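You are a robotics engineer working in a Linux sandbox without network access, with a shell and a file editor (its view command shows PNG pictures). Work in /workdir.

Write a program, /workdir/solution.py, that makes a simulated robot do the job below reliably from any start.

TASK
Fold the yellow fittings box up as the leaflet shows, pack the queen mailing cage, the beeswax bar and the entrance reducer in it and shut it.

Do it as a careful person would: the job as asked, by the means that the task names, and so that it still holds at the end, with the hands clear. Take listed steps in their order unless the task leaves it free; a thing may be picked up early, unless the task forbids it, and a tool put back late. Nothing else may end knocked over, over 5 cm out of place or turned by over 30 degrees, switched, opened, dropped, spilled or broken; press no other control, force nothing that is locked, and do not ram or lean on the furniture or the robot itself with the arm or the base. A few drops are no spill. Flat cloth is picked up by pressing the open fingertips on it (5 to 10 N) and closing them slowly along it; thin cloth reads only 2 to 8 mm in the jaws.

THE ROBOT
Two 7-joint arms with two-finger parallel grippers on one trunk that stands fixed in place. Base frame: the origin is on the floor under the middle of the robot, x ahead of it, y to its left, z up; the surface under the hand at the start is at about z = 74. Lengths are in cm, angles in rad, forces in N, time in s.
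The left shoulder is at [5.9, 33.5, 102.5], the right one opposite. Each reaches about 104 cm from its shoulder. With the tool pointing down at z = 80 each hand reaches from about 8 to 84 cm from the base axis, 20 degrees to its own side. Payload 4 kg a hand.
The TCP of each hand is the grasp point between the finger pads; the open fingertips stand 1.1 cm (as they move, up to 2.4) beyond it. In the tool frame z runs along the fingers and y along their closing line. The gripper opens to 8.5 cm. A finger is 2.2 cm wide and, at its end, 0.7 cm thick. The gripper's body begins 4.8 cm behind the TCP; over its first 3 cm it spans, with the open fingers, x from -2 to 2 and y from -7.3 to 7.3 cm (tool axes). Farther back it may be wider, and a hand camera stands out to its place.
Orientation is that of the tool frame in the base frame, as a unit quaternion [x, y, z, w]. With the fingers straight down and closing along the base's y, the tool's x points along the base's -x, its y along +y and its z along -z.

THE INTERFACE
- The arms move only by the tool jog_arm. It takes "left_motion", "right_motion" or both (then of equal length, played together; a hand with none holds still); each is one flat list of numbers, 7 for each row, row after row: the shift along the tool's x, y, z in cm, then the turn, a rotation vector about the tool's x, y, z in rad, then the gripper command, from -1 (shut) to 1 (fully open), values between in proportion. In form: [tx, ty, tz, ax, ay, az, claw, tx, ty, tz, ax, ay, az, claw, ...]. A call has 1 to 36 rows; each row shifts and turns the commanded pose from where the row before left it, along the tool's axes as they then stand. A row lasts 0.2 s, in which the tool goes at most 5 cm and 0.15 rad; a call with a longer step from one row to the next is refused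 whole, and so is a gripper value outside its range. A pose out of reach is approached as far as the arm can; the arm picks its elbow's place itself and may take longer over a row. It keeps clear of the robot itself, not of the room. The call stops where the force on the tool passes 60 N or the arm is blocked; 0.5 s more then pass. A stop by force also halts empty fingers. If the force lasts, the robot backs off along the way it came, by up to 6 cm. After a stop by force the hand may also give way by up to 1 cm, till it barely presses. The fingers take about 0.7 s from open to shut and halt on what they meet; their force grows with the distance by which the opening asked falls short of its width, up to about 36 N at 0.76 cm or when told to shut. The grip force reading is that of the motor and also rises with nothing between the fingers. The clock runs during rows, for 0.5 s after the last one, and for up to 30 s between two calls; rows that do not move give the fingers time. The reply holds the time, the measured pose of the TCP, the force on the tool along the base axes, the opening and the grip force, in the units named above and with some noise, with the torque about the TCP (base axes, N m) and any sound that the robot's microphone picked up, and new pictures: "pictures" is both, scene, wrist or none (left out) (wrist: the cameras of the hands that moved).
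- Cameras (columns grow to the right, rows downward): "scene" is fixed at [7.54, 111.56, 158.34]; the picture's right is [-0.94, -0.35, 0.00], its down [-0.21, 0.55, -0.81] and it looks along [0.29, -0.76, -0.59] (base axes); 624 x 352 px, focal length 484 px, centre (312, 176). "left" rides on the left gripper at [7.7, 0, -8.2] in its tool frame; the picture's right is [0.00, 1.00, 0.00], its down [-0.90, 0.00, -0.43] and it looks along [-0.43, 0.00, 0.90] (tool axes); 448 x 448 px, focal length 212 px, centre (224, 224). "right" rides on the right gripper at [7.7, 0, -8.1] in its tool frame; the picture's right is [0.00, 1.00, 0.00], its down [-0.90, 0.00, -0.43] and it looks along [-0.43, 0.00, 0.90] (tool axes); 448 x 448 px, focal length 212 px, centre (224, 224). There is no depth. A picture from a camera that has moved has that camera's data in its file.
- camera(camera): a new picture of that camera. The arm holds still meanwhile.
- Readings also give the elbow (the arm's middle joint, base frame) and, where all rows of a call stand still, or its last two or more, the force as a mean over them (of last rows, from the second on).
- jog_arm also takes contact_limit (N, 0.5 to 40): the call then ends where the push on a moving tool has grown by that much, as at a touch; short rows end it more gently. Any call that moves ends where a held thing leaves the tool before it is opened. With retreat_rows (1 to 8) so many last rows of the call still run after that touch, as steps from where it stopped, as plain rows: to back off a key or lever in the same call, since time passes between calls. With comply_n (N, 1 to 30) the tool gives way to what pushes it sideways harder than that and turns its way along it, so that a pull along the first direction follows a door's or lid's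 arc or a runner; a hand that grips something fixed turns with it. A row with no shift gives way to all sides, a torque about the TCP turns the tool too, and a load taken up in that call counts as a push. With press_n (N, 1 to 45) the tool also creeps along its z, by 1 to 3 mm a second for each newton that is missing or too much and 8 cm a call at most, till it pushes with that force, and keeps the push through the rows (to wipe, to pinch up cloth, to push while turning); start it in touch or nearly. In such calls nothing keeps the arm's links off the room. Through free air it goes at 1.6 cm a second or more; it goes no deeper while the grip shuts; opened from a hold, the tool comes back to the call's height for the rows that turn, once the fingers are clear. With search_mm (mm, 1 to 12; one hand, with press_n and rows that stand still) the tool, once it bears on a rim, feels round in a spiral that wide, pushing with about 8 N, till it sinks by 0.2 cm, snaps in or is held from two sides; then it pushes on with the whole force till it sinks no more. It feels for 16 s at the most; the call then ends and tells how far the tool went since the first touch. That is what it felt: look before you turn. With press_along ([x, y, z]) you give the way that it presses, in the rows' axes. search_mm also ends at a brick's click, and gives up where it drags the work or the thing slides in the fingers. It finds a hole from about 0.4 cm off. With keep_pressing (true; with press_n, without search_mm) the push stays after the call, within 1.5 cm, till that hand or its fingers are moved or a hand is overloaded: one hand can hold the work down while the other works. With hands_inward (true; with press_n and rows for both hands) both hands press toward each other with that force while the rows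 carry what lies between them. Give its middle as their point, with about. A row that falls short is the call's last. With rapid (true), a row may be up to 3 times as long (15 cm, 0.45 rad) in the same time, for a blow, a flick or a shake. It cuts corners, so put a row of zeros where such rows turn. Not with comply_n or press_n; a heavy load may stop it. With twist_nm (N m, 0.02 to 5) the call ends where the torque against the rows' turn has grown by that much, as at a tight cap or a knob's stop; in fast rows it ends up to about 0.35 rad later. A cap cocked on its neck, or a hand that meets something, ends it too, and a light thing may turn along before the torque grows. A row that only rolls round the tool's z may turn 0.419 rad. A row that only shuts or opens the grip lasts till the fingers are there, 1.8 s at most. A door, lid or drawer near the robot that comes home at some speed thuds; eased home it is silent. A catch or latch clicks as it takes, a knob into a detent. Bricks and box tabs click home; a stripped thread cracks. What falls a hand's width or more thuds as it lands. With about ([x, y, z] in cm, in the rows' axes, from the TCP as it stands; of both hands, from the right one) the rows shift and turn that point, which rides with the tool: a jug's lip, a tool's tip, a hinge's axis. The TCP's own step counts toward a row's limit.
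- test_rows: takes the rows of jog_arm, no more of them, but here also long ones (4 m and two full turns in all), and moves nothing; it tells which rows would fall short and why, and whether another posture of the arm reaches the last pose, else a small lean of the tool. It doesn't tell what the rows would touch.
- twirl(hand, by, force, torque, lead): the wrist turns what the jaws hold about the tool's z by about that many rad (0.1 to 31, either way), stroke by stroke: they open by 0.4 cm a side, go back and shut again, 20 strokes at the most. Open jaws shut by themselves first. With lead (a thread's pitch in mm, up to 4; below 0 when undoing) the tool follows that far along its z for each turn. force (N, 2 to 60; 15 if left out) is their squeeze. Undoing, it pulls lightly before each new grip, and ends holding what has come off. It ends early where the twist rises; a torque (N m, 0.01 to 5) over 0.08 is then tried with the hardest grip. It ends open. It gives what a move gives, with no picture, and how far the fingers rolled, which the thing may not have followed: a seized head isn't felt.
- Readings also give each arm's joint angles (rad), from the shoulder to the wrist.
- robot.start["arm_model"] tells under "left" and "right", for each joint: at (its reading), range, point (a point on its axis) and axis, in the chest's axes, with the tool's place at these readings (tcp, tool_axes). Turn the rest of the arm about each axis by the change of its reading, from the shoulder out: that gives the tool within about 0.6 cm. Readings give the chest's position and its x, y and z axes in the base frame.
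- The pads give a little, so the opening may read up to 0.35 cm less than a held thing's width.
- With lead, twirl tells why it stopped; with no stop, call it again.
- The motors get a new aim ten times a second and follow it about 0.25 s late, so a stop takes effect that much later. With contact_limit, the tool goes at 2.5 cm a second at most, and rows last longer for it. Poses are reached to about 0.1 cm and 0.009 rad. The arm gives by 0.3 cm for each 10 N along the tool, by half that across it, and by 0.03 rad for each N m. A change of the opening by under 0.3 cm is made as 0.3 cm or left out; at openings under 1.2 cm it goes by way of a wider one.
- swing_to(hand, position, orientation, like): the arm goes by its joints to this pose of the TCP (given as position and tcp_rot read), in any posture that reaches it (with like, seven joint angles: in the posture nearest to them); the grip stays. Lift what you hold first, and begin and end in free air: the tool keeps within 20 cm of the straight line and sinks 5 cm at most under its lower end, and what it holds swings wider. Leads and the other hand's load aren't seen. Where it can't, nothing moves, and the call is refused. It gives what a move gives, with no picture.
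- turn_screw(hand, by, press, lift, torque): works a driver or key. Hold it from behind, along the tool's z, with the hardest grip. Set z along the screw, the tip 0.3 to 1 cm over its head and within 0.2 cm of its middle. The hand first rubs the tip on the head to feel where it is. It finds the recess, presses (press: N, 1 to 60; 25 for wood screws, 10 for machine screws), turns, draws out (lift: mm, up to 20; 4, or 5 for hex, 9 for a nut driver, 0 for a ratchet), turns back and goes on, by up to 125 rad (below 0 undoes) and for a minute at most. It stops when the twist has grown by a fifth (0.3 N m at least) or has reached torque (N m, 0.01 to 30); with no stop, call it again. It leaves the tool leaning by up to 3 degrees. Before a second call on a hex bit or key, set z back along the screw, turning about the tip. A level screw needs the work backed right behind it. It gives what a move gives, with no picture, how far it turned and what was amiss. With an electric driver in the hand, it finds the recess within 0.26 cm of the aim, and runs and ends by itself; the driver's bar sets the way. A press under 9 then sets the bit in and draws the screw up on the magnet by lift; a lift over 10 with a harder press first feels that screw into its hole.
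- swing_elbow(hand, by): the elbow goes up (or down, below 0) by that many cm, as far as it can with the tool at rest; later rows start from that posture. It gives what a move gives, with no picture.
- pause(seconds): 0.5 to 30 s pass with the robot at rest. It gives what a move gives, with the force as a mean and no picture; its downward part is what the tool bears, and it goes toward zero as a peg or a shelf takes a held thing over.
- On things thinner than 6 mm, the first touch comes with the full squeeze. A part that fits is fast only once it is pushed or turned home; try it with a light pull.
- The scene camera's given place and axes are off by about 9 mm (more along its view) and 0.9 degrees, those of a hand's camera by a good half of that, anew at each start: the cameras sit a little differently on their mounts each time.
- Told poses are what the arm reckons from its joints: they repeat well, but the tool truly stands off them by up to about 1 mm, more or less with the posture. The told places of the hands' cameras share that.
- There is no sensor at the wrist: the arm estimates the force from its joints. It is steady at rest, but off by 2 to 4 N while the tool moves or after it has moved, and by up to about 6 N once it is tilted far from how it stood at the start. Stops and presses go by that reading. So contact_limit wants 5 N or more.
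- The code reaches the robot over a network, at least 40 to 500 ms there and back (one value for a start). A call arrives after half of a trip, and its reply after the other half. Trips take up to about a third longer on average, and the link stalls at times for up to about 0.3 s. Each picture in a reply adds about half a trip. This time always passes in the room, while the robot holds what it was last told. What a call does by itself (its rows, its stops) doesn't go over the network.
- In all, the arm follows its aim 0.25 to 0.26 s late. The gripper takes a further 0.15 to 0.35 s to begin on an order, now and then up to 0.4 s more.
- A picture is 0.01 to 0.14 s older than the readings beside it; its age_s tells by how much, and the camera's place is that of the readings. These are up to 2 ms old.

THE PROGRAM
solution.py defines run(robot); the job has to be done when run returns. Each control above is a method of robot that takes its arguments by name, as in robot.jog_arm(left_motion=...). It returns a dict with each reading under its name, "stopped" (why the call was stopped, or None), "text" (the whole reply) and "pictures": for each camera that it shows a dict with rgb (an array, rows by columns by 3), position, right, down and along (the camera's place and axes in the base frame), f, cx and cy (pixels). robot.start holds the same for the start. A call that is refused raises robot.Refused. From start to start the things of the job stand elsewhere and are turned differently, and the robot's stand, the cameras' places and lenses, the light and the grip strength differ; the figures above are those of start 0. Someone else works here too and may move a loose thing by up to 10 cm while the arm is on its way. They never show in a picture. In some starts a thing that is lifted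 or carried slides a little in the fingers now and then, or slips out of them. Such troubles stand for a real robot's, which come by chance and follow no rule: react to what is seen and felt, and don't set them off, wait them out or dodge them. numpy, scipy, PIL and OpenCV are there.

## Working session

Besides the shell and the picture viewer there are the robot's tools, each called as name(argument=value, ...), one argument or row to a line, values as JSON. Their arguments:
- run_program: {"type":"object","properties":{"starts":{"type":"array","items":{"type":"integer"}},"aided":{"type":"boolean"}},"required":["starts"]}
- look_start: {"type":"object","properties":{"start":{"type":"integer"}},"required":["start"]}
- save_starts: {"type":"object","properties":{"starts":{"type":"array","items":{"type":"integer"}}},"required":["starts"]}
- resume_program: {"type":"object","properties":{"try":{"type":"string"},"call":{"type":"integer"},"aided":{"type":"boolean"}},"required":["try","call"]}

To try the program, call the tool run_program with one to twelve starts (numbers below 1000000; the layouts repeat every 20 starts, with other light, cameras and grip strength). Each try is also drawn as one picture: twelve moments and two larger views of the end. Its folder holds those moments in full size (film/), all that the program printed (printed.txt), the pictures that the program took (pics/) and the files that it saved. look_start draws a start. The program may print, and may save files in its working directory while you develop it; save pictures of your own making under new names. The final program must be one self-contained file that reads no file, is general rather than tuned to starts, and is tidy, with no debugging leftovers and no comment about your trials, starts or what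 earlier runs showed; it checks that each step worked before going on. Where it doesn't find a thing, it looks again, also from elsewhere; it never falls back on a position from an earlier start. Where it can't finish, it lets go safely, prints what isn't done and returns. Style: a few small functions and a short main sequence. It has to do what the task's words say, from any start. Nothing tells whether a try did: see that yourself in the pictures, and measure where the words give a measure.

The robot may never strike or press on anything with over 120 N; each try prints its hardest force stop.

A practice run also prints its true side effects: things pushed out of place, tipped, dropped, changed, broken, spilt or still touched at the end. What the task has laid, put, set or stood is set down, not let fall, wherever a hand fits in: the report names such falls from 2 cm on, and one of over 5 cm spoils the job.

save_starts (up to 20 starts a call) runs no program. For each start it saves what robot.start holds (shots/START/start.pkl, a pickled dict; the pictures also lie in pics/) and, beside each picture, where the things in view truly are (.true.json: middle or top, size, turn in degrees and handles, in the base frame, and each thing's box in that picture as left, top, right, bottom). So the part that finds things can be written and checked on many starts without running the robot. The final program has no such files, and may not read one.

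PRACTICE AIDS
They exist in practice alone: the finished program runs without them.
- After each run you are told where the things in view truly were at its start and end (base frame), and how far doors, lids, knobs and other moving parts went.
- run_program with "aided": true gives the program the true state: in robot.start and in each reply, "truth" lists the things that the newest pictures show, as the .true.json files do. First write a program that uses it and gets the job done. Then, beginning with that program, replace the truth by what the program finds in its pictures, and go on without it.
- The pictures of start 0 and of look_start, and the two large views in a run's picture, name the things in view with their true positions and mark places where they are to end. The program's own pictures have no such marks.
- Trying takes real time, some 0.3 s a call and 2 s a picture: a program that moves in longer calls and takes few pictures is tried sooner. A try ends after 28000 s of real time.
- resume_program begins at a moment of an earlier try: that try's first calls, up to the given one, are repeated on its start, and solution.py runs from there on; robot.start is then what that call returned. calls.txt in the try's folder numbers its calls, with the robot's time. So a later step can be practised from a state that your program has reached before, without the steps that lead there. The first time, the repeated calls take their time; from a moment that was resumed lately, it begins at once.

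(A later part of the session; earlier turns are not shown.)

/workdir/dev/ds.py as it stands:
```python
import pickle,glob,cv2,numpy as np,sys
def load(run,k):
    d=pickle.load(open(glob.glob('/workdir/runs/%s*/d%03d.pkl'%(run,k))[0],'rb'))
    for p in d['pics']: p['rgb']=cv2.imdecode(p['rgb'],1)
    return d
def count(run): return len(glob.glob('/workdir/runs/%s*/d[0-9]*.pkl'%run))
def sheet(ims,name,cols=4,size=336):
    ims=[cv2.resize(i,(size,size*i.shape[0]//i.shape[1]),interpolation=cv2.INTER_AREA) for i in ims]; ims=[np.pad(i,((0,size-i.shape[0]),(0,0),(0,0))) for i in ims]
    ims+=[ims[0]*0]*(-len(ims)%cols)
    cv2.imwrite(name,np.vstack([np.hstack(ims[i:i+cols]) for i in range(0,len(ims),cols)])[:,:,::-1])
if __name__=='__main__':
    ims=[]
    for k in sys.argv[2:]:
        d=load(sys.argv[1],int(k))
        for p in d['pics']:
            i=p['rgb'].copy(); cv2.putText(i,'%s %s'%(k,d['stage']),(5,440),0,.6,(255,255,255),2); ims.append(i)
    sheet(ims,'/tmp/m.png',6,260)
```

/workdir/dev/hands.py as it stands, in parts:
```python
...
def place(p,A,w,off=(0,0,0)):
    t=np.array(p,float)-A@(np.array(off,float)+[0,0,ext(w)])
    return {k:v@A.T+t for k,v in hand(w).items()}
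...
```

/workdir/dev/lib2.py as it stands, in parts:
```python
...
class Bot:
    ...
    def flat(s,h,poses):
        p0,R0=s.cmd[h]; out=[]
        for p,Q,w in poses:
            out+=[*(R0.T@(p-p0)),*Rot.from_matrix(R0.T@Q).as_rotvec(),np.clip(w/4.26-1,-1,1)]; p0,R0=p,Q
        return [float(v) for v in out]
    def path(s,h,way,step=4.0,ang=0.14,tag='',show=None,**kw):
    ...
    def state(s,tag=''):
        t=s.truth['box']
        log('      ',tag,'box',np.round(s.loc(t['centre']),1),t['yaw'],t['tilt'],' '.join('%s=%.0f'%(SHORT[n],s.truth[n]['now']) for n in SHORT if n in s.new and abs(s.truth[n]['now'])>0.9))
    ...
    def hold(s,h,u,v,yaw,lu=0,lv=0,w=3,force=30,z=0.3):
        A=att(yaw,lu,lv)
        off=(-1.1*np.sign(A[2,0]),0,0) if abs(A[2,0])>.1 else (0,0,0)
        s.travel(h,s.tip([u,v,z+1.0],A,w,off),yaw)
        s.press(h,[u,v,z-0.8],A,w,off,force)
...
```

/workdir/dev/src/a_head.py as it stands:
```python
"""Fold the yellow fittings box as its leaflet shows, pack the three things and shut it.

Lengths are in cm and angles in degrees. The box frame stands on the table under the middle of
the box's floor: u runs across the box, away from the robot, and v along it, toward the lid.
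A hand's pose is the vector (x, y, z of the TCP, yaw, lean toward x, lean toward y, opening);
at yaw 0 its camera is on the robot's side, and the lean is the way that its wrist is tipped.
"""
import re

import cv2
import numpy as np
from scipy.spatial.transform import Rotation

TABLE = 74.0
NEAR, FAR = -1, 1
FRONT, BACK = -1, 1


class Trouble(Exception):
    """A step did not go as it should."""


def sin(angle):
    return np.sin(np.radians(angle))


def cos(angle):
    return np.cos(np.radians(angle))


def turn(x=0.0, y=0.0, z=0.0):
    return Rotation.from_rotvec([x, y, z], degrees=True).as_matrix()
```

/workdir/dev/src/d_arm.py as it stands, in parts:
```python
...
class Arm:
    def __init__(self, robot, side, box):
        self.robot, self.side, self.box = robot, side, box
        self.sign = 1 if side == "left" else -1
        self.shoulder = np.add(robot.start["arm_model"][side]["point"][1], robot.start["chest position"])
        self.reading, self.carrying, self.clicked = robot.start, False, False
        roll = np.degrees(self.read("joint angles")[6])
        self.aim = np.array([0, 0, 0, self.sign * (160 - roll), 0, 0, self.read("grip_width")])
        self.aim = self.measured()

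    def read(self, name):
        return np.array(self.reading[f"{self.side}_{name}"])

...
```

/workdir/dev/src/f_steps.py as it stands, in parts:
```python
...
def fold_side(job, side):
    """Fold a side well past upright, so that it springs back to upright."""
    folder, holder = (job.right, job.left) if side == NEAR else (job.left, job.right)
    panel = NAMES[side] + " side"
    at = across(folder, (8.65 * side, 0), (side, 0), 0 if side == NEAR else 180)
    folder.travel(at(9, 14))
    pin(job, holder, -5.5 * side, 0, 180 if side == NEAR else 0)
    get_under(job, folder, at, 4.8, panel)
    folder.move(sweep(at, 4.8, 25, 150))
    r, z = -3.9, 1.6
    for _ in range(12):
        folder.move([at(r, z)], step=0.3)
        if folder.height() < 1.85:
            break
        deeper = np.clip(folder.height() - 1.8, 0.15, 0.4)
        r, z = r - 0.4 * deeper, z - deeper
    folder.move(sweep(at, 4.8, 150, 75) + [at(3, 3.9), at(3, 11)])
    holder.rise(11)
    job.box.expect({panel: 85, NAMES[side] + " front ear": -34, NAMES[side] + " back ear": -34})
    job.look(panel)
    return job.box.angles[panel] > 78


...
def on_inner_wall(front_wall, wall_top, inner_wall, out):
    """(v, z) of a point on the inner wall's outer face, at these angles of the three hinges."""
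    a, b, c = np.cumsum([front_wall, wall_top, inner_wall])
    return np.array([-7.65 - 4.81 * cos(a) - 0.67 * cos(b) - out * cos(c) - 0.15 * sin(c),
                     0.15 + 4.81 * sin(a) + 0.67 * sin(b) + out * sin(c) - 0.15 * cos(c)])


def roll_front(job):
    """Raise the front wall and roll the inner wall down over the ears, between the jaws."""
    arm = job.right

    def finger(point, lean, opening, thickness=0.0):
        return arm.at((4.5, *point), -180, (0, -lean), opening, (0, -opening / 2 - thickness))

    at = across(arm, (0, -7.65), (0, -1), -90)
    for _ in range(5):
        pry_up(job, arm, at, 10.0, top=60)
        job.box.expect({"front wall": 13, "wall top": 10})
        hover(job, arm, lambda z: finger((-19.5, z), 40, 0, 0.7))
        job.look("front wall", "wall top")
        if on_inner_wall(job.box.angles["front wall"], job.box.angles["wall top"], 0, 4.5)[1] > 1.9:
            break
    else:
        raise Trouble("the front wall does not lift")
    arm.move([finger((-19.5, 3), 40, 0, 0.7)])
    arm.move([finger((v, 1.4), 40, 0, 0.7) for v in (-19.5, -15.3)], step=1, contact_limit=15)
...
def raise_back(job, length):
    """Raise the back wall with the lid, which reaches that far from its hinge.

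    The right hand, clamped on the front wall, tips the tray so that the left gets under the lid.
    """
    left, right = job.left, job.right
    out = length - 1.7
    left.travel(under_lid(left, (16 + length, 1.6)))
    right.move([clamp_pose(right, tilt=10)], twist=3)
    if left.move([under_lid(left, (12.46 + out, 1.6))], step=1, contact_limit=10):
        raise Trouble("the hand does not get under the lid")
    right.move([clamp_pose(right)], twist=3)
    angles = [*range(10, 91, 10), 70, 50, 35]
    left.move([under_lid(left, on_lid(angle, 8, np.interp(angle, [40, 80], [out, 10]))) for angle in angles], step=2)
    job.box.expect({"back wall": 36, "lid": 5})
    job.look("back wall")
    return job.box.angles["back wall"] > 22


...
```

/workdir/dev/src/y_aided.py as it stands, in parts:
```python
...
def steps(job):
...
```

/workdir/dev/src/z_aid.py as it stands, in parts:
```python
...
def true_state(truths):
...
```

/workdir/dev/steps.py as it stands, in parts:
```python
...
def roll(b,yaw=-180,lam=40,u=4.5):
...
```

View /tmp/m.png

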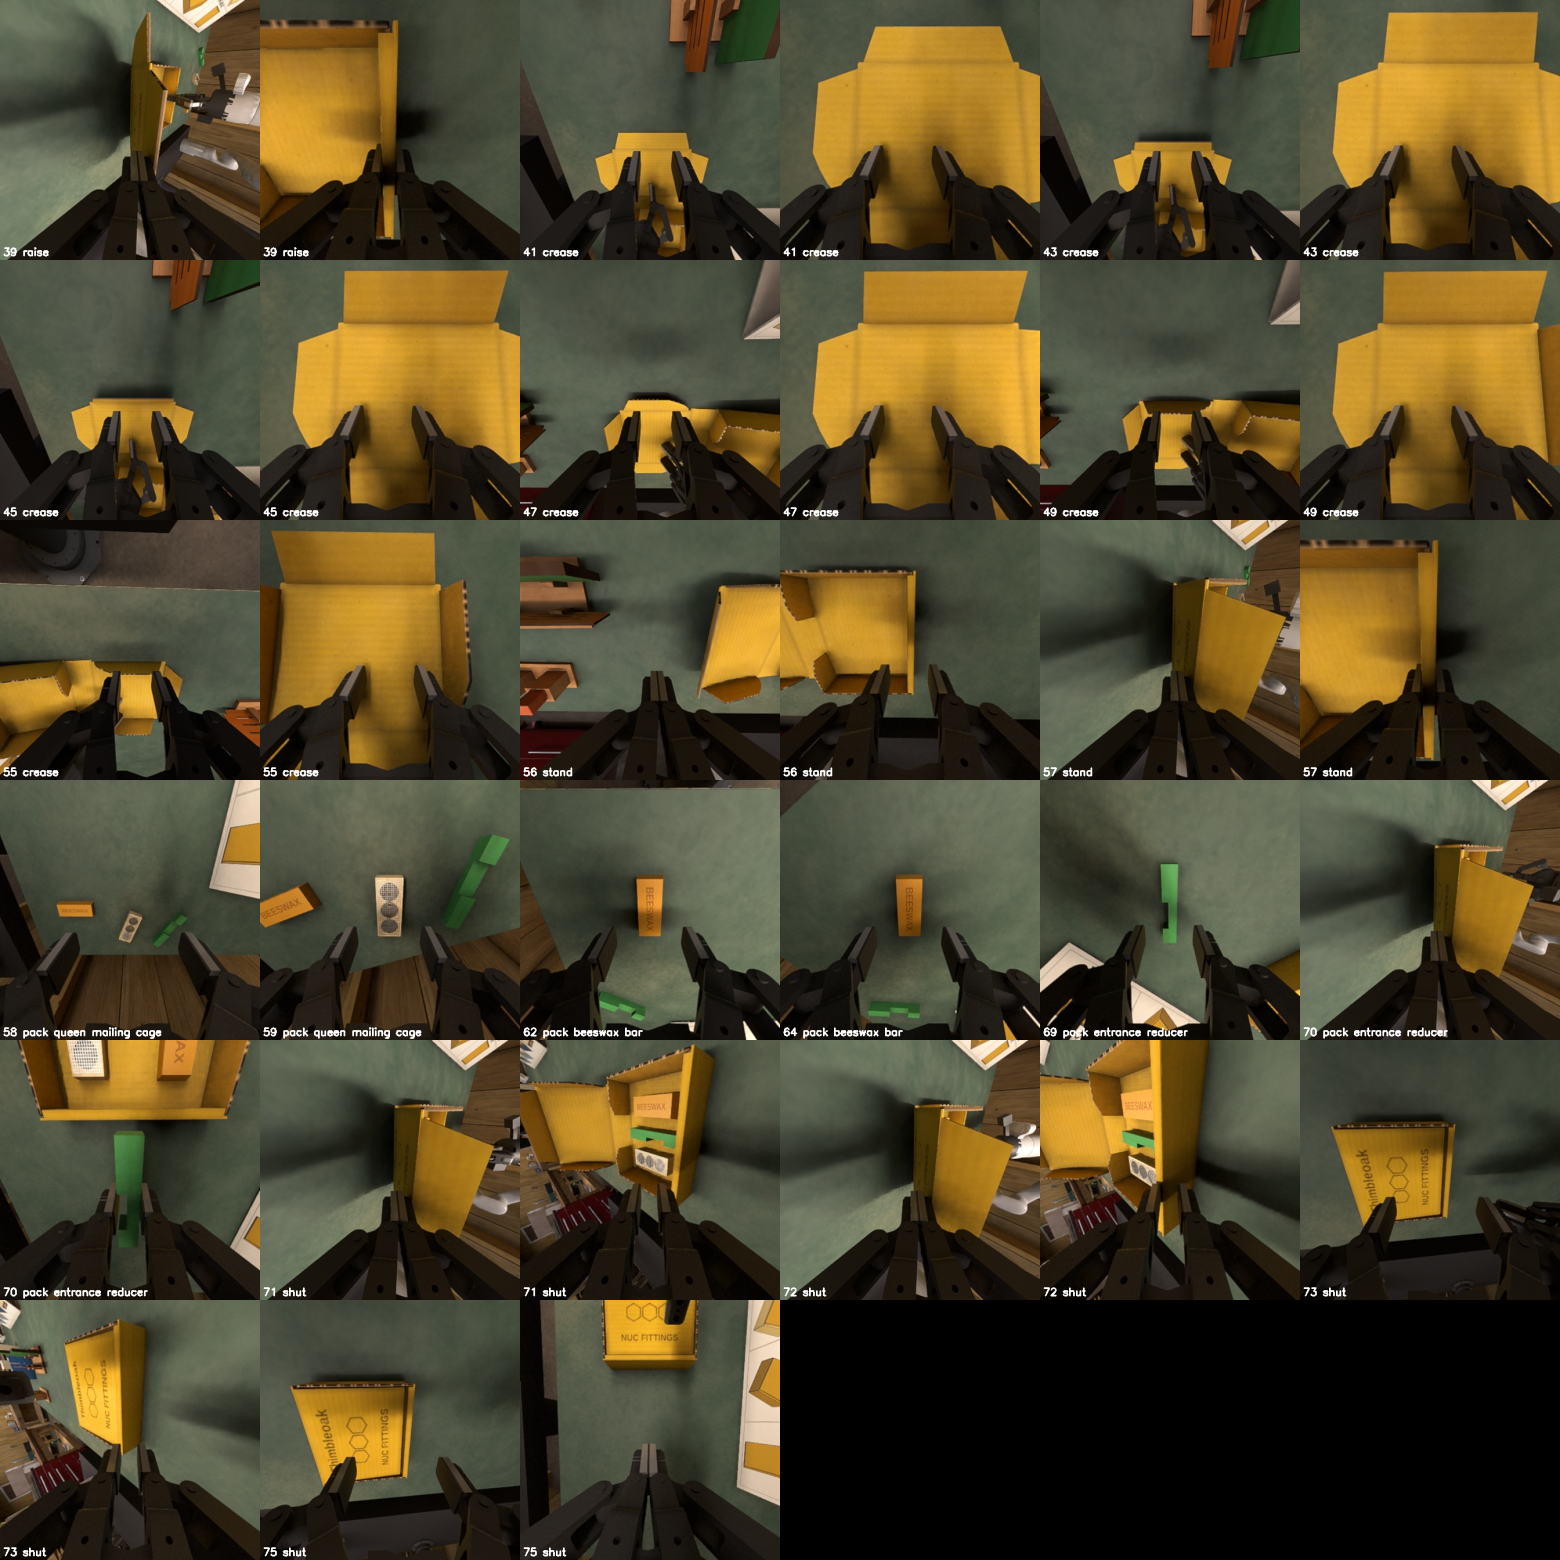

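```bash
cd /workdir; cat > dev/src/b_model.py <<'E'
# ---------------------------------------------------------------- what the box looks like

def both_halves(*corners):
    return [*corners, *[(-u, v) for u, v in corners[::-1]]]


def cut_out_blank():
    """Each panel's parent, a point on its hinge, the way out from that and its corners, lying flat."""
    panels = {
        "floor": (None, (0, -7.8), (0, 1), both_halves((8.65, -7.65), (8.65, 7.65))),
        "front wall": ("floor", (0, -7.65), (0, -1), both_halves((8.65, -7.65), (8.65, -12.46))),
        "wall top": ("front wall", (0, -12.46), (0, -1), both_halves((8.3, -12.46), (8.3, -13.13))),
        "inner wall": ("wall top", (0, -13.13), (0, -1), both_halves((8.3, -13.13), (8.0, -17.65))),
        "back wall": ("floor", (0, 7.65), (0, 1), both_halves((8.65, 7.65), (8.65, 12.46))),
        "lid": ("back wall", (0, 12.46), (0, 1), both_halves((8.2, 12.46), (8.2, 26.75))),
        "flap": ("lid", (0, 26.75), (0, 1), both_halves((7.6, 26.75), (6.5, 30.65)))}
    ear = (8.9, 0), (13.2, 0), (13.2, 4.1), (12.2, 5.9), (9.9, 5.9), (8.9, 4.1)
    wing = (8.2, 13.2), (9.6, 13.9), (11.1, 15.4), (12.1, 17.6), (12.1, 24.5), (8.2, 26)
    for side, name in NAMES.items():
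        corners = [(side * u, v) for u, v in ((8.65, -7.32), (13.45, -7.32), (13.45, 7.32), (8.65, 7.32))]
        panels[name + " side"] = "floor", (8.65 * side, 0), (side, 0), corners
        panels[name + " wing"] = "lid", (8.2 * side, 0), (side, 0), [(side * u, v) for u, v in wing]
        for end, word in ((FRONT, "front"), (BACK, "back")):
            corners = [(side * u, end * (7.32 + v)) for u, v in ear]
            panels[f"{name} {word} ear"] = name + " side", (0, 7.32 * end), (0, end), corners
    return panels


PANELS = cut_out_blank()


def slab(corners, thickness, axes, origin, shades):
    """A solid to be painted: its two faces, the way from the one to the other, and its shades."""
    faces = [np.array([(*corner, z) for corner in corners]) @ axes.T + origin for z in (0, thickness)]
    return faces, axes[:, 2], shades


def box_solids(state):
    """The panels of the box at a state: its place (x, y, heading) and the angle of each panel."""
    frames = {None: (turn(z=state[2]), np.array([*state[:2], TABLE]))}
    solids = []
    for (name, (parent, hinge, out, corners)), angle in zip(PANELS.items(), state[3:]):
        axes, origin = frames[parent]
        fold, pivot = turn(angle * out[1], -angle * out[0]), np.array([*hinge, 0.15])
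        frames[name] = axes @ fold, origin + axes @ (pivot - fold @ pivot)
        solids.append(slab(corners, 0.3, *frames[name], (0.3, 0.55)))
    return solids


class View:
    """A picture with its camera; mount corrects the camera's told place (cm) and axes (degrees)."""

    def __init__(self, picture, opening=None, mount=np.zeros(6)):
        self.picture, self.mount = picture, mount
        self.rgb = picture["rgb"].astype(np.float32)
        self.clear = np.ones(self.rgb.shape[:2], np.float32)
        if opening is not None:
            tip, side = 22 + 11 * opening, 410 - 12 * opening
            hand = both_halves((tip, 243 + 2 * opening), (224, side), (224, 448))
            cv2.fillConvexPoly(self.clear, np.int32(np.add(hand, [224, 0])), 0)

    def camera(self):
        axes = np.transpose([self.picture[name] for name in ("right", "down", "along")])
        return self.picture["position"] + axes @ self.mount[:3], axes @ turn(*self.mount[3:])

    def project(self, points):
        origin, axes = self.camera()
        seen = (points - origin) @ axes
        centre = self.picture["cx"] - 0.5, self.picture["cy"] - 0.5
        return self.picture["f"] * seen[..., :2] / np.maximum(seen[..., 2:], 0.5) + centre

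    def sample(self, image, points):
        """What an image of this view holds at points of the room; 0 where it does not show them."""
        pixels = self.project(points).astype(np.float32)
        return cv2.remap(image * self.clear, pixels, None, cv2.INTER_LINEAR)

    def paint(self, solids):
        """The solids as this camera would see them, at twice its resolution."""
        image, origin = np.zeros(np.multiply(self.clear.shape, 2), np.uint8), self.camera()[0]
        middles = np.array([faces[1].mean(0) for faces, _, _ in solids])
        for index in np.argsort(middles[:, 2] - 0.02 * np.linalg.norm(middles - origin, axis=1)):
            faces, normal, (rim, upright) = solids[index]
            front = int(normal @ (origin - middles[index]) > 0)
            corners = np.int32(16 * (2 * self.project(np.array(faces)) + 0.5))
            shade = upright + (1 - upright) * max(-0.4, normal[2] * (2 * front - 1))
            cv2.fillConvexPoly(image, cv2.convexHull(corners.reshape(-1, 2)), 255 * rim, shift=4)
            cv2.fillConvexPoly(image, corners[front], 255 * shade, shift=4)
        return image


def edge_field(image, size):
    """Which way each edge of an image faces, with faint and strong edges made nearly alike."""
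    small = cv2.resize(image, (size, size), interpolation=cv2.INTER_AREA).astype(np.float32)
    small = cv2.GaussianBlur(small, (0, 0), 1.2)
    across, down = cv2.Sobel(small, -1, 1, 0), cv2.Sobel(small, -1, 0, 1)
    strength = np.sqrt(cv2.GaussianBlur(across ** 2 + down ** 2, (0, 0), 2) + 60 ** 2)
    return np.array([across / strength, down / strength])


class Match:
    """Compares the edges of painted solids with those of a feature image of a view."""

    def __init__(self, view, feature, size):
        self.view, self.size = view, size
        self.clear = cv2.resize(view.clear, (size, size), interpolation=cv2.INTER_AREA)
        self.seen = edge_field(feature, size) * self.clear

    def expected(self, solids):
        return edge_field(self.view.paint(solids), self.size) * self.clear


def agreement(matches, solids):
    """How much edge the solids should show, and how much of that the pictures hold."""
    fields = [(match.expected(solids), match.seen) for match in matches]
    return sum(np.vdot(field, field) for field, _ in fields), sum(np.vdot(field, seen) for field, seen in fields)


def refine(fields_at, seen, guess, steps, slack, rounds):
    """Gauss-Newton on edge fields. Each value has a step to try and a slack that ties it to its guess."""
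    values, free = guess.copy(), np.flatnonzero(steps)
    for _ in range(rounds):
        fields = fields_at(values)
        near = np.abs(fields) > 0.02
        slopes = []
        for index in free:
            change = np.eye(len(values))[index] * steps[index] * np.random.choice([-1, 1])
            slopes.append((fields_at(values + change)[near] - fields[near]) / change[index])
        slopes, ties = np.array(slopes, float), np.diag(1 / slack[free] ** 2)
        values[free] += np.linalg.solve(slopes @ slopes.T + ties,
                                        slopes @ (seen - fields)[near] - ties @ (values - guess)[free])
    return values
E
cat > dev/vt.py <<'E'
import sys,time; sys.path.insert(0,'/workdir/dev')
from ds import *
NAMES={-1:'near',1:'far'}
for f in ('a_head','b_model','z_aid'): exec(open('/workdir/dev/src/%s.py'%f).read())
def yellow(v): return np.clip(v.rgb[...,0]-v.rgb[...,2],0,None)
def truth_state(d):
    p,a,_=true_state(d['truth']); A={**d['angles'],**a}
    return np.array([*(d['place'] if p is None else p),*[A.get(n,0) for n in PANELS]])
def overlay(v,solids,z=2):
    im=cv2.resize(v.picture['rgb'],None,fx=z,fy=z,interpolation=cv2.INTER_CUBIC)
    for faces,n,_ in solids:
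        front=int(n@(v.camera()[0]-faces[0].mean(0))>0)
        cv2.polylines(im,[np.int32(16*(z*(v.project(faces[front])+.5)-.5))],True,(0,0,255),1,cv2.LINE_AA,4)
    im[cv2.resize(v.clear,None,fx=z,fy=z)<.5]//=2
    return im
E
python3 - <<'E'
exec(open('/workdir/dev/vt.py').read())
d=load('048_start10',1); s=truth_state(d); print(s)
v=View(d['pics'][1],8.5); t=time.time()
for i in range(20): so=box_solids(s)
print('solids',(time.time()-t)/20); t=time.time()
for i in range(20): im=v.paint(so)
print('paint',(time.time()-t)/20)
for size in (112,224,448):
    t=time.time()
    for i in range(20): e=edge_field(im,size)
    print(size,(time.time()-t)/20)
cv2.imwrite('/tmp/m.png',np.hstack([overlay(View(d['pics'][k],8.5),so) for k in (1,5)])[:,:,::-1])
E
```

```text
[53.22  2.48 -2.1   0.   -0.   -0.    0.   -0.    0.    0.    0.    0.   -0.    0.    0.    0.   -0.    0.  ]
solids 0.00029138326644897463
paint 0.0006488561630249023
112 0.0003064274787902832
224 0.0006114363670349122
448 0.0015203237533569336
```

View /tmp/m.png

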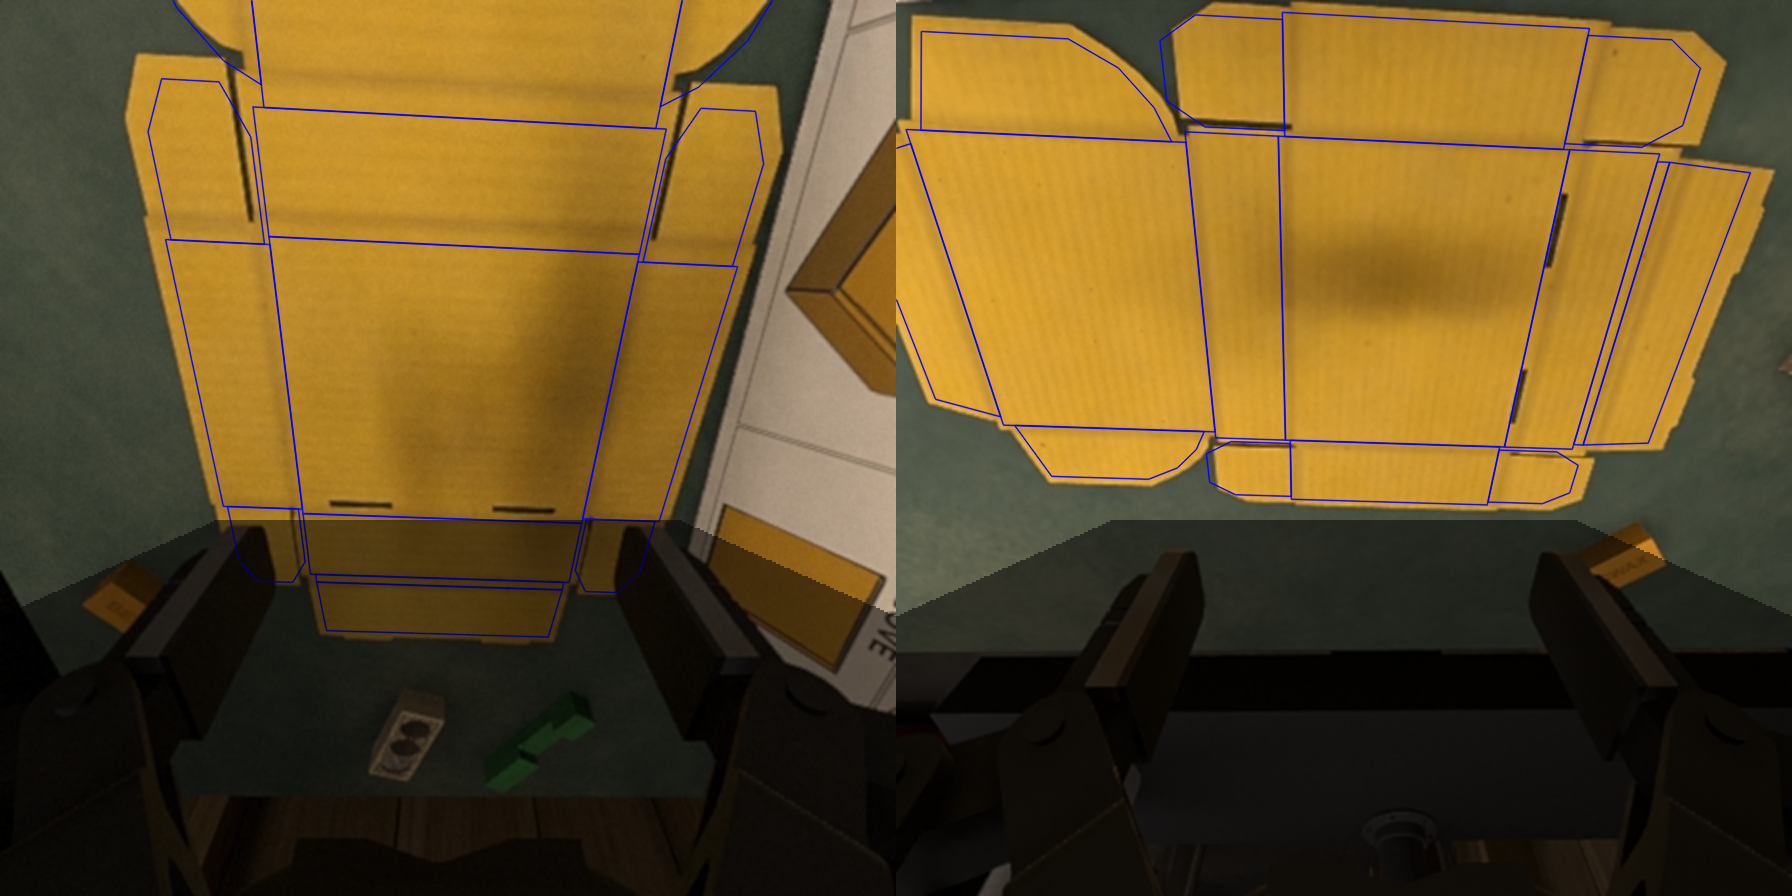

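```bash
cd /workdir; sed -i 's/ear = (8.9, 0), (13.2, 0), (13.2, 4.1), (12.2, 5.9), (9.9, 5.9), (8.9, 4.1)/ear = (8.9, 0), (13.2, 0), (13.2, 4.1), (12.2, 5.9), (8.9, 5.9)/' dev/src/b_model.py; cat >> dev/vt.py <<'E'
def feature(v):
    y=yellow(v); return y*(255/max(60,np.percentile(y,99)))
def calibrate(pics,place,fs=0):
    views=[View(p,8.5) for p in pics]; f0=[p['f'] for p in pics]
    vals=np.array([*place,*np.zeros(14)])
    for size,rounds in ((56,3),(112,3),(224,3),(448,3)):
        M=[Match(v,feature(v),size) for v in views]
        def fields_at(x):
            so=box_solids([*x[:3],*np.zeros(15)])
            for k,v in enumerate(views): v.mount=x[3:9] if k<3 else x[9:15]; v.picture['f']=f0[k]*(1+x[15+k//3]/100)
            return np.array([m.expected(so) for m in M])
        steps=np.array([.1,.1,.3,*[.1,.1,.2,.25,.25,.4]*2,fs,fs])*448/size*.7
        vals=refine(fields_at,np.array([m.seen for m in M]),vals,steps,np.array([9,9,9,*[1]*14]),rounds)
    fields_at(vals); a=agreement(M,box_solids([*vals[:3],*np.zeros(15)]))
    return vals,views,a[1]/a[0]
E
python3 - <<'E'
exec(open('/workdir/dev/vt.py').read())
for run in ('048_start10','048_start16','048_start2','048_start7'):
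  for fs in (.4,0):
    d=load(run,1); s=truth_state(d); t=time.time()
    vals,views,q=calibrate(d['pics'],s[:3]+[.5,-.5,1],fs); print(run,vals[:3]-s[:3],vals[3:9],vals[9:15],vals[15:],'q %.2f t %.1f'%(q,time.time()-t),d['pics'][0]['f'])
d=load('048_start10',1); s=truth_state(d); vals,views,q=calibrate(d['pics'],s[:3])
k=36; U,V=np.meshgrid(np.arange(-15,15,1/k),np.arange(-19,32,1/k),indexing='ij'); P=np.stack([U,V,U*0+.3],-1)@turn(z=vals[2]).T+[*vals[:2],74]
acc=0;w=0
for v in views:
    c=v.sample(np.ones((448,448),np.float32),P)/np.linalg.norm(P-v.camera()[0],axis=2)**6; w=w+c
    acc=acc+np.stack([v.sample(v.rgb[...,i],P) for i in range(3)],-1)/np.linalg.norm(P-v.camera()[0],axis=2)[...,None]**6
im=np.uint8(acc/(w[...,None]+1e-20)).copy()
for n,(p,h,o,c) in PANELS.items(): cv2.polylines(im,[np.int32(16*k*(np.array(c)[:,::-1]+[19,15]))],True,(0,0,255),1,cv2.LINE_AA,4)
cv2.imwrite('/tmp/m.png',im[:,:,::-1])
E
```

```text
048_start10 [-0.   -0.16  0.29] [ 0.21  0.19  0.78 -0.32 -0.21 -0.25] [-0.77 -0.44  0.28 -0.33  0.58 -0.33] [2.4  2.23] q 0.90 t 2.2 217.18504728334156
048_start10 [-0.01 -0.17  0.13] [ 0.24 -0.09  1.26 -0.83 -0.36 -0.14] [-0.77 -0.39  0.81 -0.22  0.54 -0.16] [0. 0.] q 0.88 t 1.9 212.1
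048_start16 [ 0.01 -0.13 -0.42] [-0.57 -0.37  0.53 -0.3   0.08  0.65] [ 0.17  0.05  0.23  0.42 -0.69  0.35] [1.94 0.46] q 0.87 t 2.2 216.22494899790703
048_start16 [ 0.02 -0.13 -0.26] [-0.42 -0.39  1.03 -0.25 -0.03  0.3 ] [ 0.19 -0.14  0.25  0.03 -0.72  0.24] [0. 0.] q 0.88 t 1.9 212.1
048_start2 [-0.04 -0.19 -0.62] [-0.06 -0.03 -0.63 -0.07  0.21  0.36] [ 0.27 -0.52  0.07  0.15  0.24  0.13] [0.77 0.64] q 0.90 t 2.2 213.7378314176918
048_start2 [-0.09 -0.14 -1.05] [-0.07 -0.14 -0.53 -0.32  0.06  0.75] [ 0.34 -0.47  0.25  0.24 -0.03  0.53] [0. 0.] q 0.90 t 2.1 212.1
048_start7 [ 0.06 -0.16  0.35] [ 0.45 -0.05 -1.38 -0.08 -0.01  0.39] [ 0.21  0.32 -0.91 -0.38  0.34 -0.62] [1.4  0.52] q 0.91 t 2.3 215.06897571395183
048_start7 [ 0.09 -0.17  0.95] [ 0.31 -0.12 -1.06 -0.12  0.38 -0.06] [ 0.19  0.12 -0.86 -0.75  0.56 -1.21] [0. 0.] q 0.90 t 2.0 212.1
```

View /tmp/m.png

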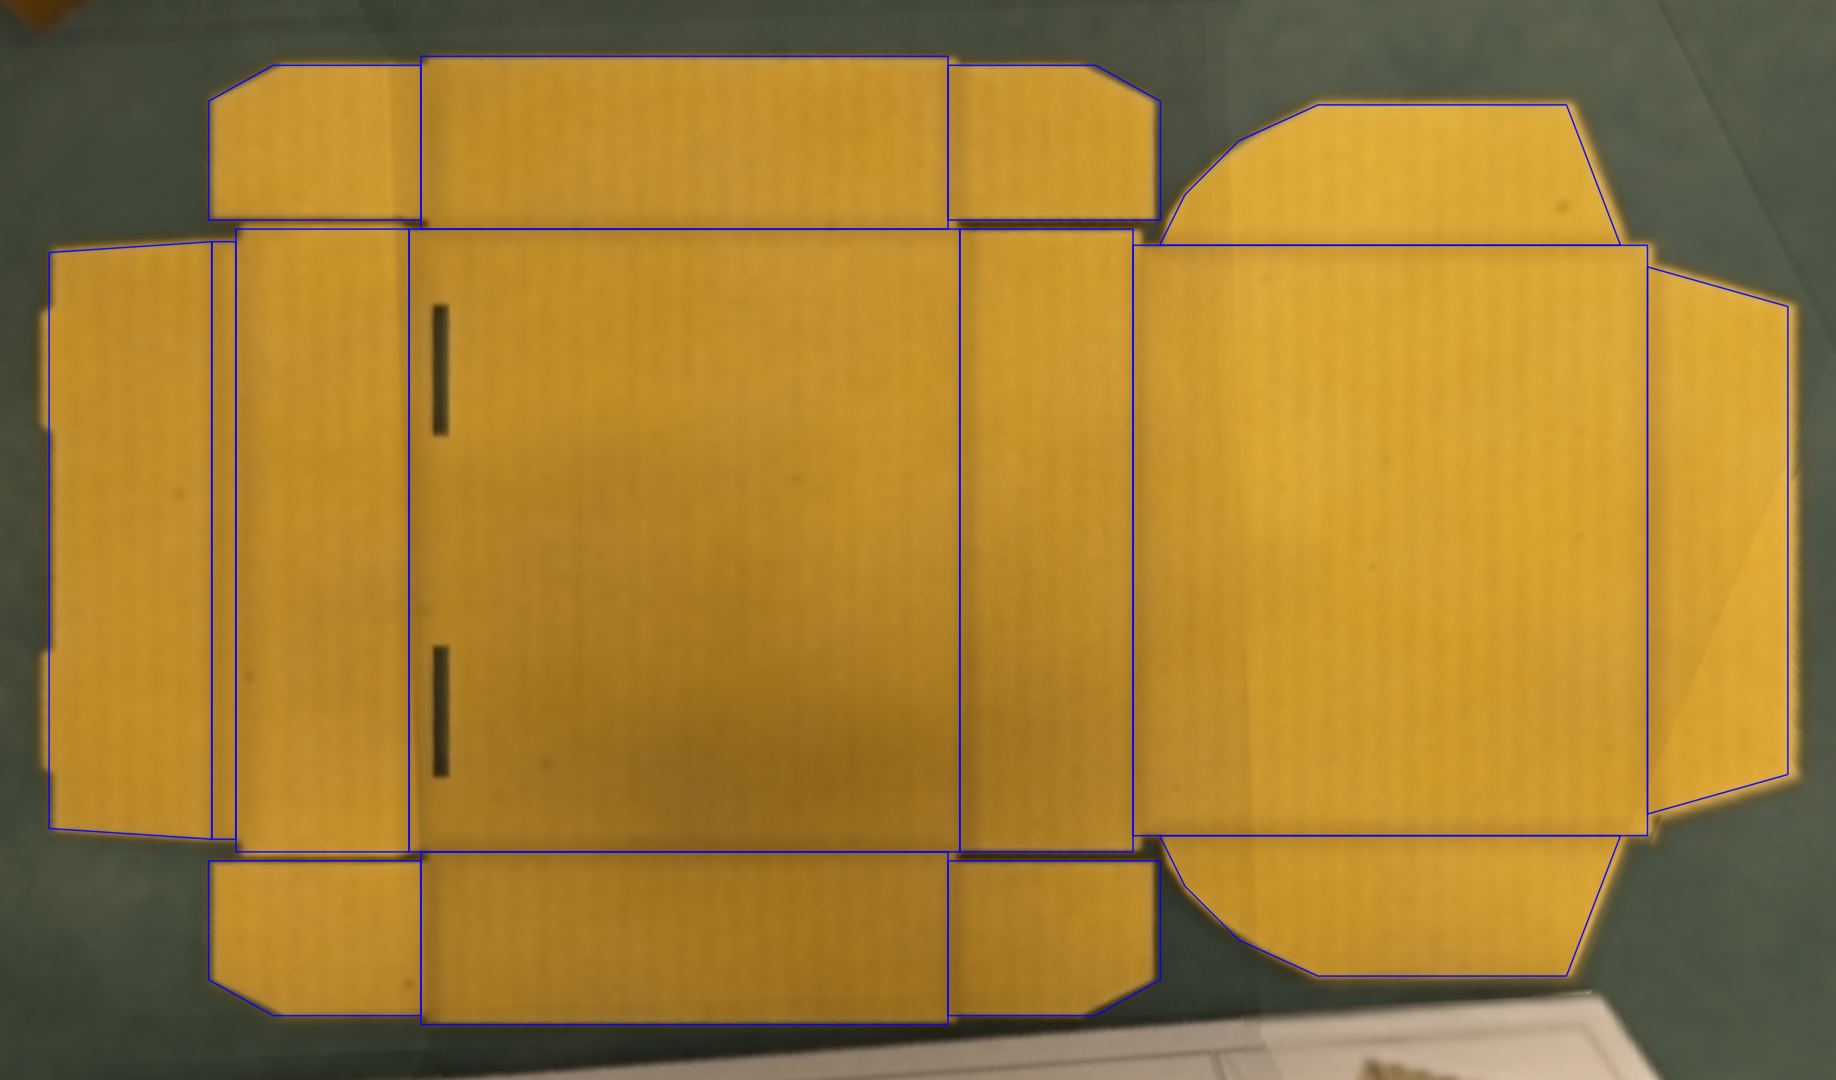

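```bash
cd /workdir; cat > dev/src/b_model.py <<'E'
# ---------------------------------------------------------------- what the box looks like

def both_halves(*corners):
    return [*corners, *[(-u, v) for u, v in corners[::-1]]]


def cut_out_blank():
    """Each panel's parent, a point on its hinge, the way out from that and its corners, lying flat."""
    panels = {
        "floor": (None, (0, -7.8), (0, 1), both_halves((8.65, -7.65), (8.65, 7.65))),
        "front wall": ("floor", (0, -7.65), (0, -1), both_halves((8.65, -7.65), (8.65, -12.46))),
        "wall top": ("front wall", (0, -12.46), (0, -1), both_halves((8.35, -12.46), (8.35, -13.13))),
        "inner wall": ("wall top", (0, -13.13), (0, -1), both_halves((8.35, -13.13), (8.05, -17.7))),
        "back wall": ("floor", (0, 7.65), (0, 1), both_halves((8.65, 7.65), (8.65, 12.46))),
        "lid": ("back wall", (0, 12.46), (0, 1), both_halves((8.2, 12.46), (8.2, 26.75))),
        "flap": ("lid", (0, 26.75), (0, 1), both_halves((7.7, 26.75), (6.55, 30.65)))}
    shapes = {
        "side": ((8.65, -7.32), (13.45, -7.32), (13.45, 7.32), (8.65, 7.32)),
        "front ear": ((8.9, -7.32), (13.2, -7.32), (13.2, -11.55), (12.2, -13.35), (8.9, -13.35)),
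        "back ear": ((8.9, 7.32), (13.2, 7.32), (13.2, 11.3), (12.2, 13.1), (8.9, 13.1)),
        "wing": ((8.2, 13.1), (9.6, 13.8), (11.1, 15.3), (12.1, 17.6), (12.1, 24.5), (8.2, 26)),
        "tab": ((3, -17.7), (6.3, -17.7), (6.3, -18.05), (3, -18.05)),
        "slot": ((2.9, -7.2), (6.55, -7.2), (6.55, -6.8), (2.9, -6.8))}
    for side, name in NAMES.items():
        hinges = {"side": ("floor", (8.65 * side, 0), (side, 0)), "wing": ("lid", (8.2 * side, 0), (side, 0)),
                  "front ear": (name + " side", (0, -7.32), (0, -1)), "back ear": (name + " side", (0, 7.32), (0, 1)),
                  "tab": ("inner wall", (0, 0), (0, 0)), "slot": ("floor", (0, 0), (0, 0))}
        for part, corners in shapes.items():
            panels[f"{name} {part}"] = *hinges[part], [(side * u, v) for u, v in corners]
    return panels


PANELS = cut_out_blank()


def slab(corners, thickness, axes, origin, shades):
    """A solid to be painted: its two faces, its normal, and the shades of its rim and its faces."""
    faces = np.array([[(*corner, z) for corner in corners] for z in (0, thickness)]) @ axes.T + origin
    return faces, axes[:, 2], shades


def box_solids(place, angles):
    """The panels of the box at a place (x, y, heading), with these of its hinges bent."""
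    frames, solids = {None: (turn(z=place[2]), np.array([*place[:2], TABLE]))}, []
    for name, (parent, hinge, out, corners) in PANELS.items():
        (axes, origin), pivot = frames[parent], np.array([*hinge, 0.15])
        fold = turn(*angles.get(name, 0) * np.array([out[1], -out[0]]))
        frames[name] = axes @ fold, origin + axes @ (pivot - fold @ pivot)
        solids.append(slab(corners, 0.3, *frames[name], (1, 0) if "slot" in name else (0.3, 1)))
    return solids


def rim_points(solids):
    """Points along the rims of solids, and the way that the rim runs at each."""
    rings = [faces[1] for faces, _, _ in solids]
    corners = np.concatenate(rings)
    sides = np.concatenate([np.roll(ring, -1, axis=0) for ring in rings]) - corners
    counts = (np.linalg.norm(sides, axis=1) / 0.613).astype(int)
    shares = np.concatenate([(np.arange(count) + 0.5) / max(count, 1) for count in counts])
    corners, sides = np.repeat(corners, counts, axis=0), np.repeat(sides, counts, axis=0)
    return corners + shares[:, None] * sides, sides / np.linalg.norm(sides, axis=1, keepdims=True)


# ---------------------------------------------------------------- matching models to pictures

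def pick(image, pixels):
    return cv2.remap(image, pixels.astype(np.float32), None, cv2.INTER_LINEAR)


def edge_field(image, shrink):
    """Which way each edge of an image faces, with faint and strong edges made nearly alike."""
    small = cv2.resize(image, None, fx=1 / shrink, fy=1 / shrink, interpolation=cv2.INTER_AREA)
    small = cv2.GaussianBlur(small.astype(np.float32), (0, 0), 1.0)
    across, down = cv2.Sobel(small, -1, 1, 0), cv2.Sobel(small, -1, 0, 1)
    strength = np.sqrt(cv2.GaussianBlur(across ** 2 + down ** 2, (0, 0), 2) + 60 ** 2)
    return np.dstack([across / strength, down / strength])


class View:
    """A picture with its camera; mount corrects the camera's told place (cm) and axes (degrees)."""

    def __init__(self, picture, opening=None, mount=np.zeros(6)):
        self.picture, self.mount = picture, mount
        self.rgb = picture["rgb"].astype(np.float32)
        self.clear = np.ones(self.rgb.shape[:2], np.float32)
        if opening is not None:
            hand = both_halves((18 + 11 * opening, 243 + 3 * opening), (224, 410 - 11 * opening), (224, 448))
            cv2.fillConvexPoly(self.clear, np.int32(np.add(hand, [224, 0])), 0)
        yellow = np.maximum(self.rgb[..., 0] - self.rgb[..., 2], 0)
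        self.attend(yellow * 255 / max(60, np.percentile(yellow, 99)))

    def attend(self, feature):
        """Choose the image whose edges are matched."""
        self.edges = {shrink: edge_field(feature, shrink) for shrink in (1, 2, 4)}

    def camera(self):
        axes = np.transpose([self.picture[name] for name in ("right", "down", "along")])
        return self.picture["position"] + axes @ self.mount[:3], axes @ turn(*self.mount[3:])

    def project(self, points):
        origin, axes = self.camera()
        seen = (points - origin) @ axes
        centre = self.picture["cx"] - 0.5, self.picture["cy"] - 0.5
        return self.picture["f"] * seen[..., :2] / np.maximum(seen[..., 2:], 0.5) + centre

    def paint(self, solids):
        """The solids as this camera would see them, at twice its resolution."""
        image, origin = np.zeros(np.multiply(self.clear.shape, 2), np.uint8), self.camera()[0]
        middles = np.array([faces[1].mean(0) for faces, _, _ in solids])
        order = middles[:, 2] - 0.02 * np.linalg.norm(middles - origin, axis=1) + [s[2][1] == 0 for s in solids]
        for index in np.argsort(order):
            faces, normal, (rim, face) = solids[index]
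            front = int(normal @ (origin - middles[index]) > 0)
            corners = np.int32(16 * (2 * self.project(faces) + 0.5))
            if face:
                cv2.fillConvexPoly(image, cv2.convexHull(corners.reshape(-1, 2)), 255 * rim, shift=4)
            light = 0.55 + 0.45 * max(-0.4, normal[2] * (2 * front - 1))
            cv2.fillConvexPoly(image, corners[front], 255 * face * light, shift=4)
        return image

    def expected(self, solids, shrink):
        clear = self.clear[::shrink, ::shrink, None]
        return edge_field(self.paint(solids), 2 * shrink) * clear

    def marks(self, solids, shrink):
        """For each rim point: the normal of its edge, how far along that the edge is seen, and a weight."""
        points, along = rim_points(solids)
        pixels = self.project(points)
        normals = (self.project(points + 0.1 * along) - pixels)[:, ::-1] * [1, -1]
        normals /= np.linalg.norm(normals, axis=1, keepdims=True) + 1e-9
        lines = ((pixels + 0.5) / shrink - 0.5)[:, None] + np.arange(-8, 9)[:, None] * normals[:, None]
        model, seen = (np.sum(pick(field, lines) * normals[:, None], axis=2)
                       for field in (self.expected(solids, shrink), self.edges[shrink]))
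        model = model[:, 5:12] * np.hanning(9)[1:-1]
        fits = np.stack([np.sum(model * seen[:, k:k + 7], axis=1) for k in range(11)], axis=1)
        best = np.argmax(fits[:, 1:-1] - 0.05 * np.abs(np.arange(-4, 5)), axis=1)
        before, peak, after = (fits[np.arange(len(best)), best + k] for k in range(3))
        shift = best - 4 + np.clip((after - before) / np.maximum(4 * peak - 2 * before - 2 * after, 1e-3), -1, 1)
        return normals, np.sum(normals * pixels, axis=1) + shrink * shift, np.clip(peak / 4 - 0.3, 0, 1)


def agreement(views, solids, shrink=2):
    """How much edge the solids should show, and how much of that the pictures hold."""
    fields = [(view.expected(solids, shrink), view.edges[shrink]) for view in views]
    return np.sum([(np.vdot(model, model), np.vdot(model, seen)) for model, seen in fields], axis=0)


def fit(views, solids_at, guess, slack, shrinks=(4, 2, 1, 1)):
    """The values near a guess at which the solids' rims lie on the edges seen; slack says how near."""
    values = guess = np.array(guess, float)
    for shrink in shrinks:
        marks = [view.marks(solids_at(values), shrink) for view in views]

        def misfit(trial):
            points = rim_points(solids_at(trial))[0]
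            gaps = np.concatenate([np.sum(normals * view.project(points), axis=1) - goals
                                   for view, (normals, goals, _) in zip(views, marks)]) / shrink
            weights = np.concatenate([weights for _, _, weights in marks])
            return np.append(weights * np.sign(gaps) * np.sqrt(np.log1p((2 * gaps) ** 2)), (trial - guess) / slack)

        values = least_squares(misfit, values, x_scale=slack, max_nfev=12).x
    solids_at(values)
    return values
E
sed -i 's/^from scipy.spatial.transform import Rotation/from scipy.optimize import least_squares\nfrom scipy.spatial.transform import Rotation/' dev/src/a_head.py
cat > dev/vt.py <<'E'
import sys,time; sys.path.insert(0,'/workdir/dev')
from ds import *
NAMES={-1:'near',1:'far'}
for f in ('a_head','b_model','z_aid'): exec(open('/workdir/dev/src/%s.py'%f).read())
def truth_state(d):
    p,a,_=true_state(d['truth']); return (d['place'] if p is None else p),{**d['angles'],**a}
def overlay(v,solids,z=2):
    im=cv2.resize(v.picture['rgb'],None,fx=z,fy=z,interpolation=cv2.INTER_CUBIC)
    for faces,n,_ in solids:
        front=int(n@(v.camera()[0]-faces[0].mean(0))>0)
        cv2.polylines(im,[np.int32(16*(z*(v.project(faces[front])+.5)-.5))],True,(0,0,255),1,cv2.LINE_AA,4)
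    im[cv2.resize(v.clear,None,fx=z,fy=z)<.5]//=2
    return im
def calibrate(pics,place,fs=1e-3):
    views=[View(dict(p),8.5) for p in pics]; f0=[p['f'] for p in pics]; n=len(pics)//2
    def so(x):
        for k,v in enumerate(views): v.mount=x[3:9] if k<n else x[9:15]; v.picture['f']=f0[k]*(1+x[15+k//n]/100)
        return box_solids(x[:3],{})
    vals=fit(views,so,[*place,*np.zeros(14)],np.array([9,9,9,*[.6]*12,fs,fs]),(4,4,4,2,1,1))
    a=agreement(views,so(vals)); return vals,views,a[1]/a[0]
E
python3 - <<'E'
exec(open('/workdir/dev/vt.py').read())
R=[]
for run in ('048_start10','048_start16','048_start2','048_start7','046_start3'):
  for fs in (3,1e-3):
    try: d=load(run,1)
    except Exception: continue
    if d['kind']!='survey': continue
    s=truth_state(d)[0]; t=time.time()
    vals,views,q=calibrate(d['pics'],s+[.5,-.5,1],fs); print(run,vals[:3]-s,vals[3:9],vals[9:15],vals[15:],'q %.2f t %.1f'%(q,time.time()-t))
  so=box_solids(vals[:3],{}); P,T=rim_points(so); B=turn(z=vals[2]); Q=(P-[*vals[:2],74])@B; TT=T@B
  for v in views:
    n,g,w=v.marks(so,1); off=g-(n*v.project(P)).sum(1); N=np.cross(T,[0,0,1]); sc=((v.project(P+.1*N)-v.project(P))*n).sum(1)/.1
    R.append(np.c_[Q[:,:2],(N@B)[:,:2],off/sc,w*(abs(sc)>6)])
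R=np.array(R); i=0
for name,(faces,_,_) in zip(PANELS,so):
    ring=faces[1]
    for a,b in zip(ring,np.roll(ring,-1,0)):
        c=int(np.linalg.norm(b-a)/.613); X=R[:,i:i+c].reshape(-1,6); i+=c; X=X[X[:,5]>.3]
        if len(X)>12 and not name.startswith('near'): print(name,X[:,:2].mean(0),'move',np.median(X[:,4])*X[0,2:4],len(X))
E
```

```text
048_start10 [-0.01  0.    0.16] [ 0.12  0.2   1.08 -0.26 -0.16 -0.02] [-0.78 -0.38  0.57 -0.2   0.57 -0.21] [1.08 1.02] q 0.95 t 1.5
048_start10 [-0.02  0.01  0.2 ] [ 0.1   0.29  1.37 -0.09 -0.13 -0.05] [-0.76 -0.38  0.81 -0.17  0.56 -0.24] [0. 0.] q 0.95 t 1.6
048_start16 [ 0.02 -0.01 -0.1 ] [-0.39 -0.23  1.21  0.07 -0.01  0.09] [ 0.14 -0.12 -0.21  0.03 -0.62  0.09] [-0.73  1.94] q 0.95 t 1.6
048_start16 [ 0.02  0.01 -0.24] [-0.41 -0.29  1.02 -0.07 -0.05  0.25] [ 0.15 -0.29  0.18 -0.23 -0.65  0.17] [-0.  0.] q 0.95 t 1.6
048_start2 [-0.1  -0.03 -1.18] [-0.07  0.14 -0.42  0.23  0.03  0.78] [ 0.36 -0.18  0.64  0.75 -0.06  0.7 ] [ 0.14 -1.66] q 0.92 t 1.6
048_start2 [-0.06 -0.05 -0.92] [-0.07  0.15 -0.39  0.26  0.13  0.55] [ 0.48 -0.41  0.21  0.35 -0.22  0.34] [0. 0.] q 0.93 t 1.6
048_start7 [ 0.07 -0.01  0.4 ] [ 0.38 -0.1  -1.24 -0.12  0.07  0.44] [ 0.34  0.34 -0.91 -0.33  0.14 -0.73] [0.79 0.42] q 0.95 t 1.6
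048_start7 [ 0.07 -0.01  0.51] [ 0.36 -0.05 -1.03 -0.02  0.13  0.35] [ 0.35  0.35 -0.81 -0.3   0.18 -0.84] [0. 0.] q 0.95 t 1.5
front wall [ 8.65 -9.86] move [0.09 0.  ] 110
front wall [-8.65 -9.72] move [-0.09 -0.  ] 129
wall top [  8.35 -12.79] move [-0.02  0.  ] 17
wall top [ -8.35 -12.79] move [0.02 0.  ] 19
inner wall [  8.2  -15.35] move [ 0.01 -0.  ] 114
inner wall [  0.  -17.7] move [ 0.   -0.04] 293
inner wall [ -8.2  -15.36] move [-0.01 -0.  ] 129
back wall [ 8.65 10.01] move [0. 0.] 164
back wall [ 0.51 12.46] move [ 0.   -0.01] 49
back wall [-8.65  9.96] move [-0.01 -0.  ] 201
lid [ 8.2  17.33] move [ 0.03 -0.  ] 36
lid [-1.78 26.75] move [ 0.   -0.02] 31
lid [-8.2  18.24] move [-0.03  0.  ] 50
flap [ 7.27 28.21] move [-0.02 -0.01] 32
flap [-1.35 30.65] move [-0.    0.03] 230
flap [-7.13 28.68] move [ 0.01 -0.  ] 107
far side [13.45  0.2 ] move [-0.03  0.  ] 408
far front ear [13.2  -9.32] move [0.02 0.  ] 57
far front ear [ 12.7  -12.45] move [-0.03  0.02] 27
far front ear [ 10.48 -13.35] move [-0.    0.02] 90
far front ear [  8.9 -10.1] move [0.1 0. ] 141
far back ear [13.2   9.22] move [ 0.01 -0.  ] 102
far back ear [12.68 12.23] move [-0.11 -0.06] 53
far back ear [10.53 13.1 ] move [ 0.   -0.26] 122
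far back ear [ 8.9 10.1] move [ 0.04 -0.  ] 198
far wing [ 8.89 13.45] move [ 0.06 -0.12] 59
far wing [10.33 14.53] move [ 0.06 -0.06] 81
far wing [11.58 16.41] move [ 0.05 -0.02] 79
far wing [12.1  20.39] move [0.05 0.  ] 94
far wing [10.   25.31] move [0.01 0.04] 55
far tab [  4.71 -18.05] move [-0.    0.04] 67
far slot [ 4.7 -7.2] move [-0.   -0.02] 146
far slot [ 4.73 -6.8 ] move [0.   0.01] 150
```

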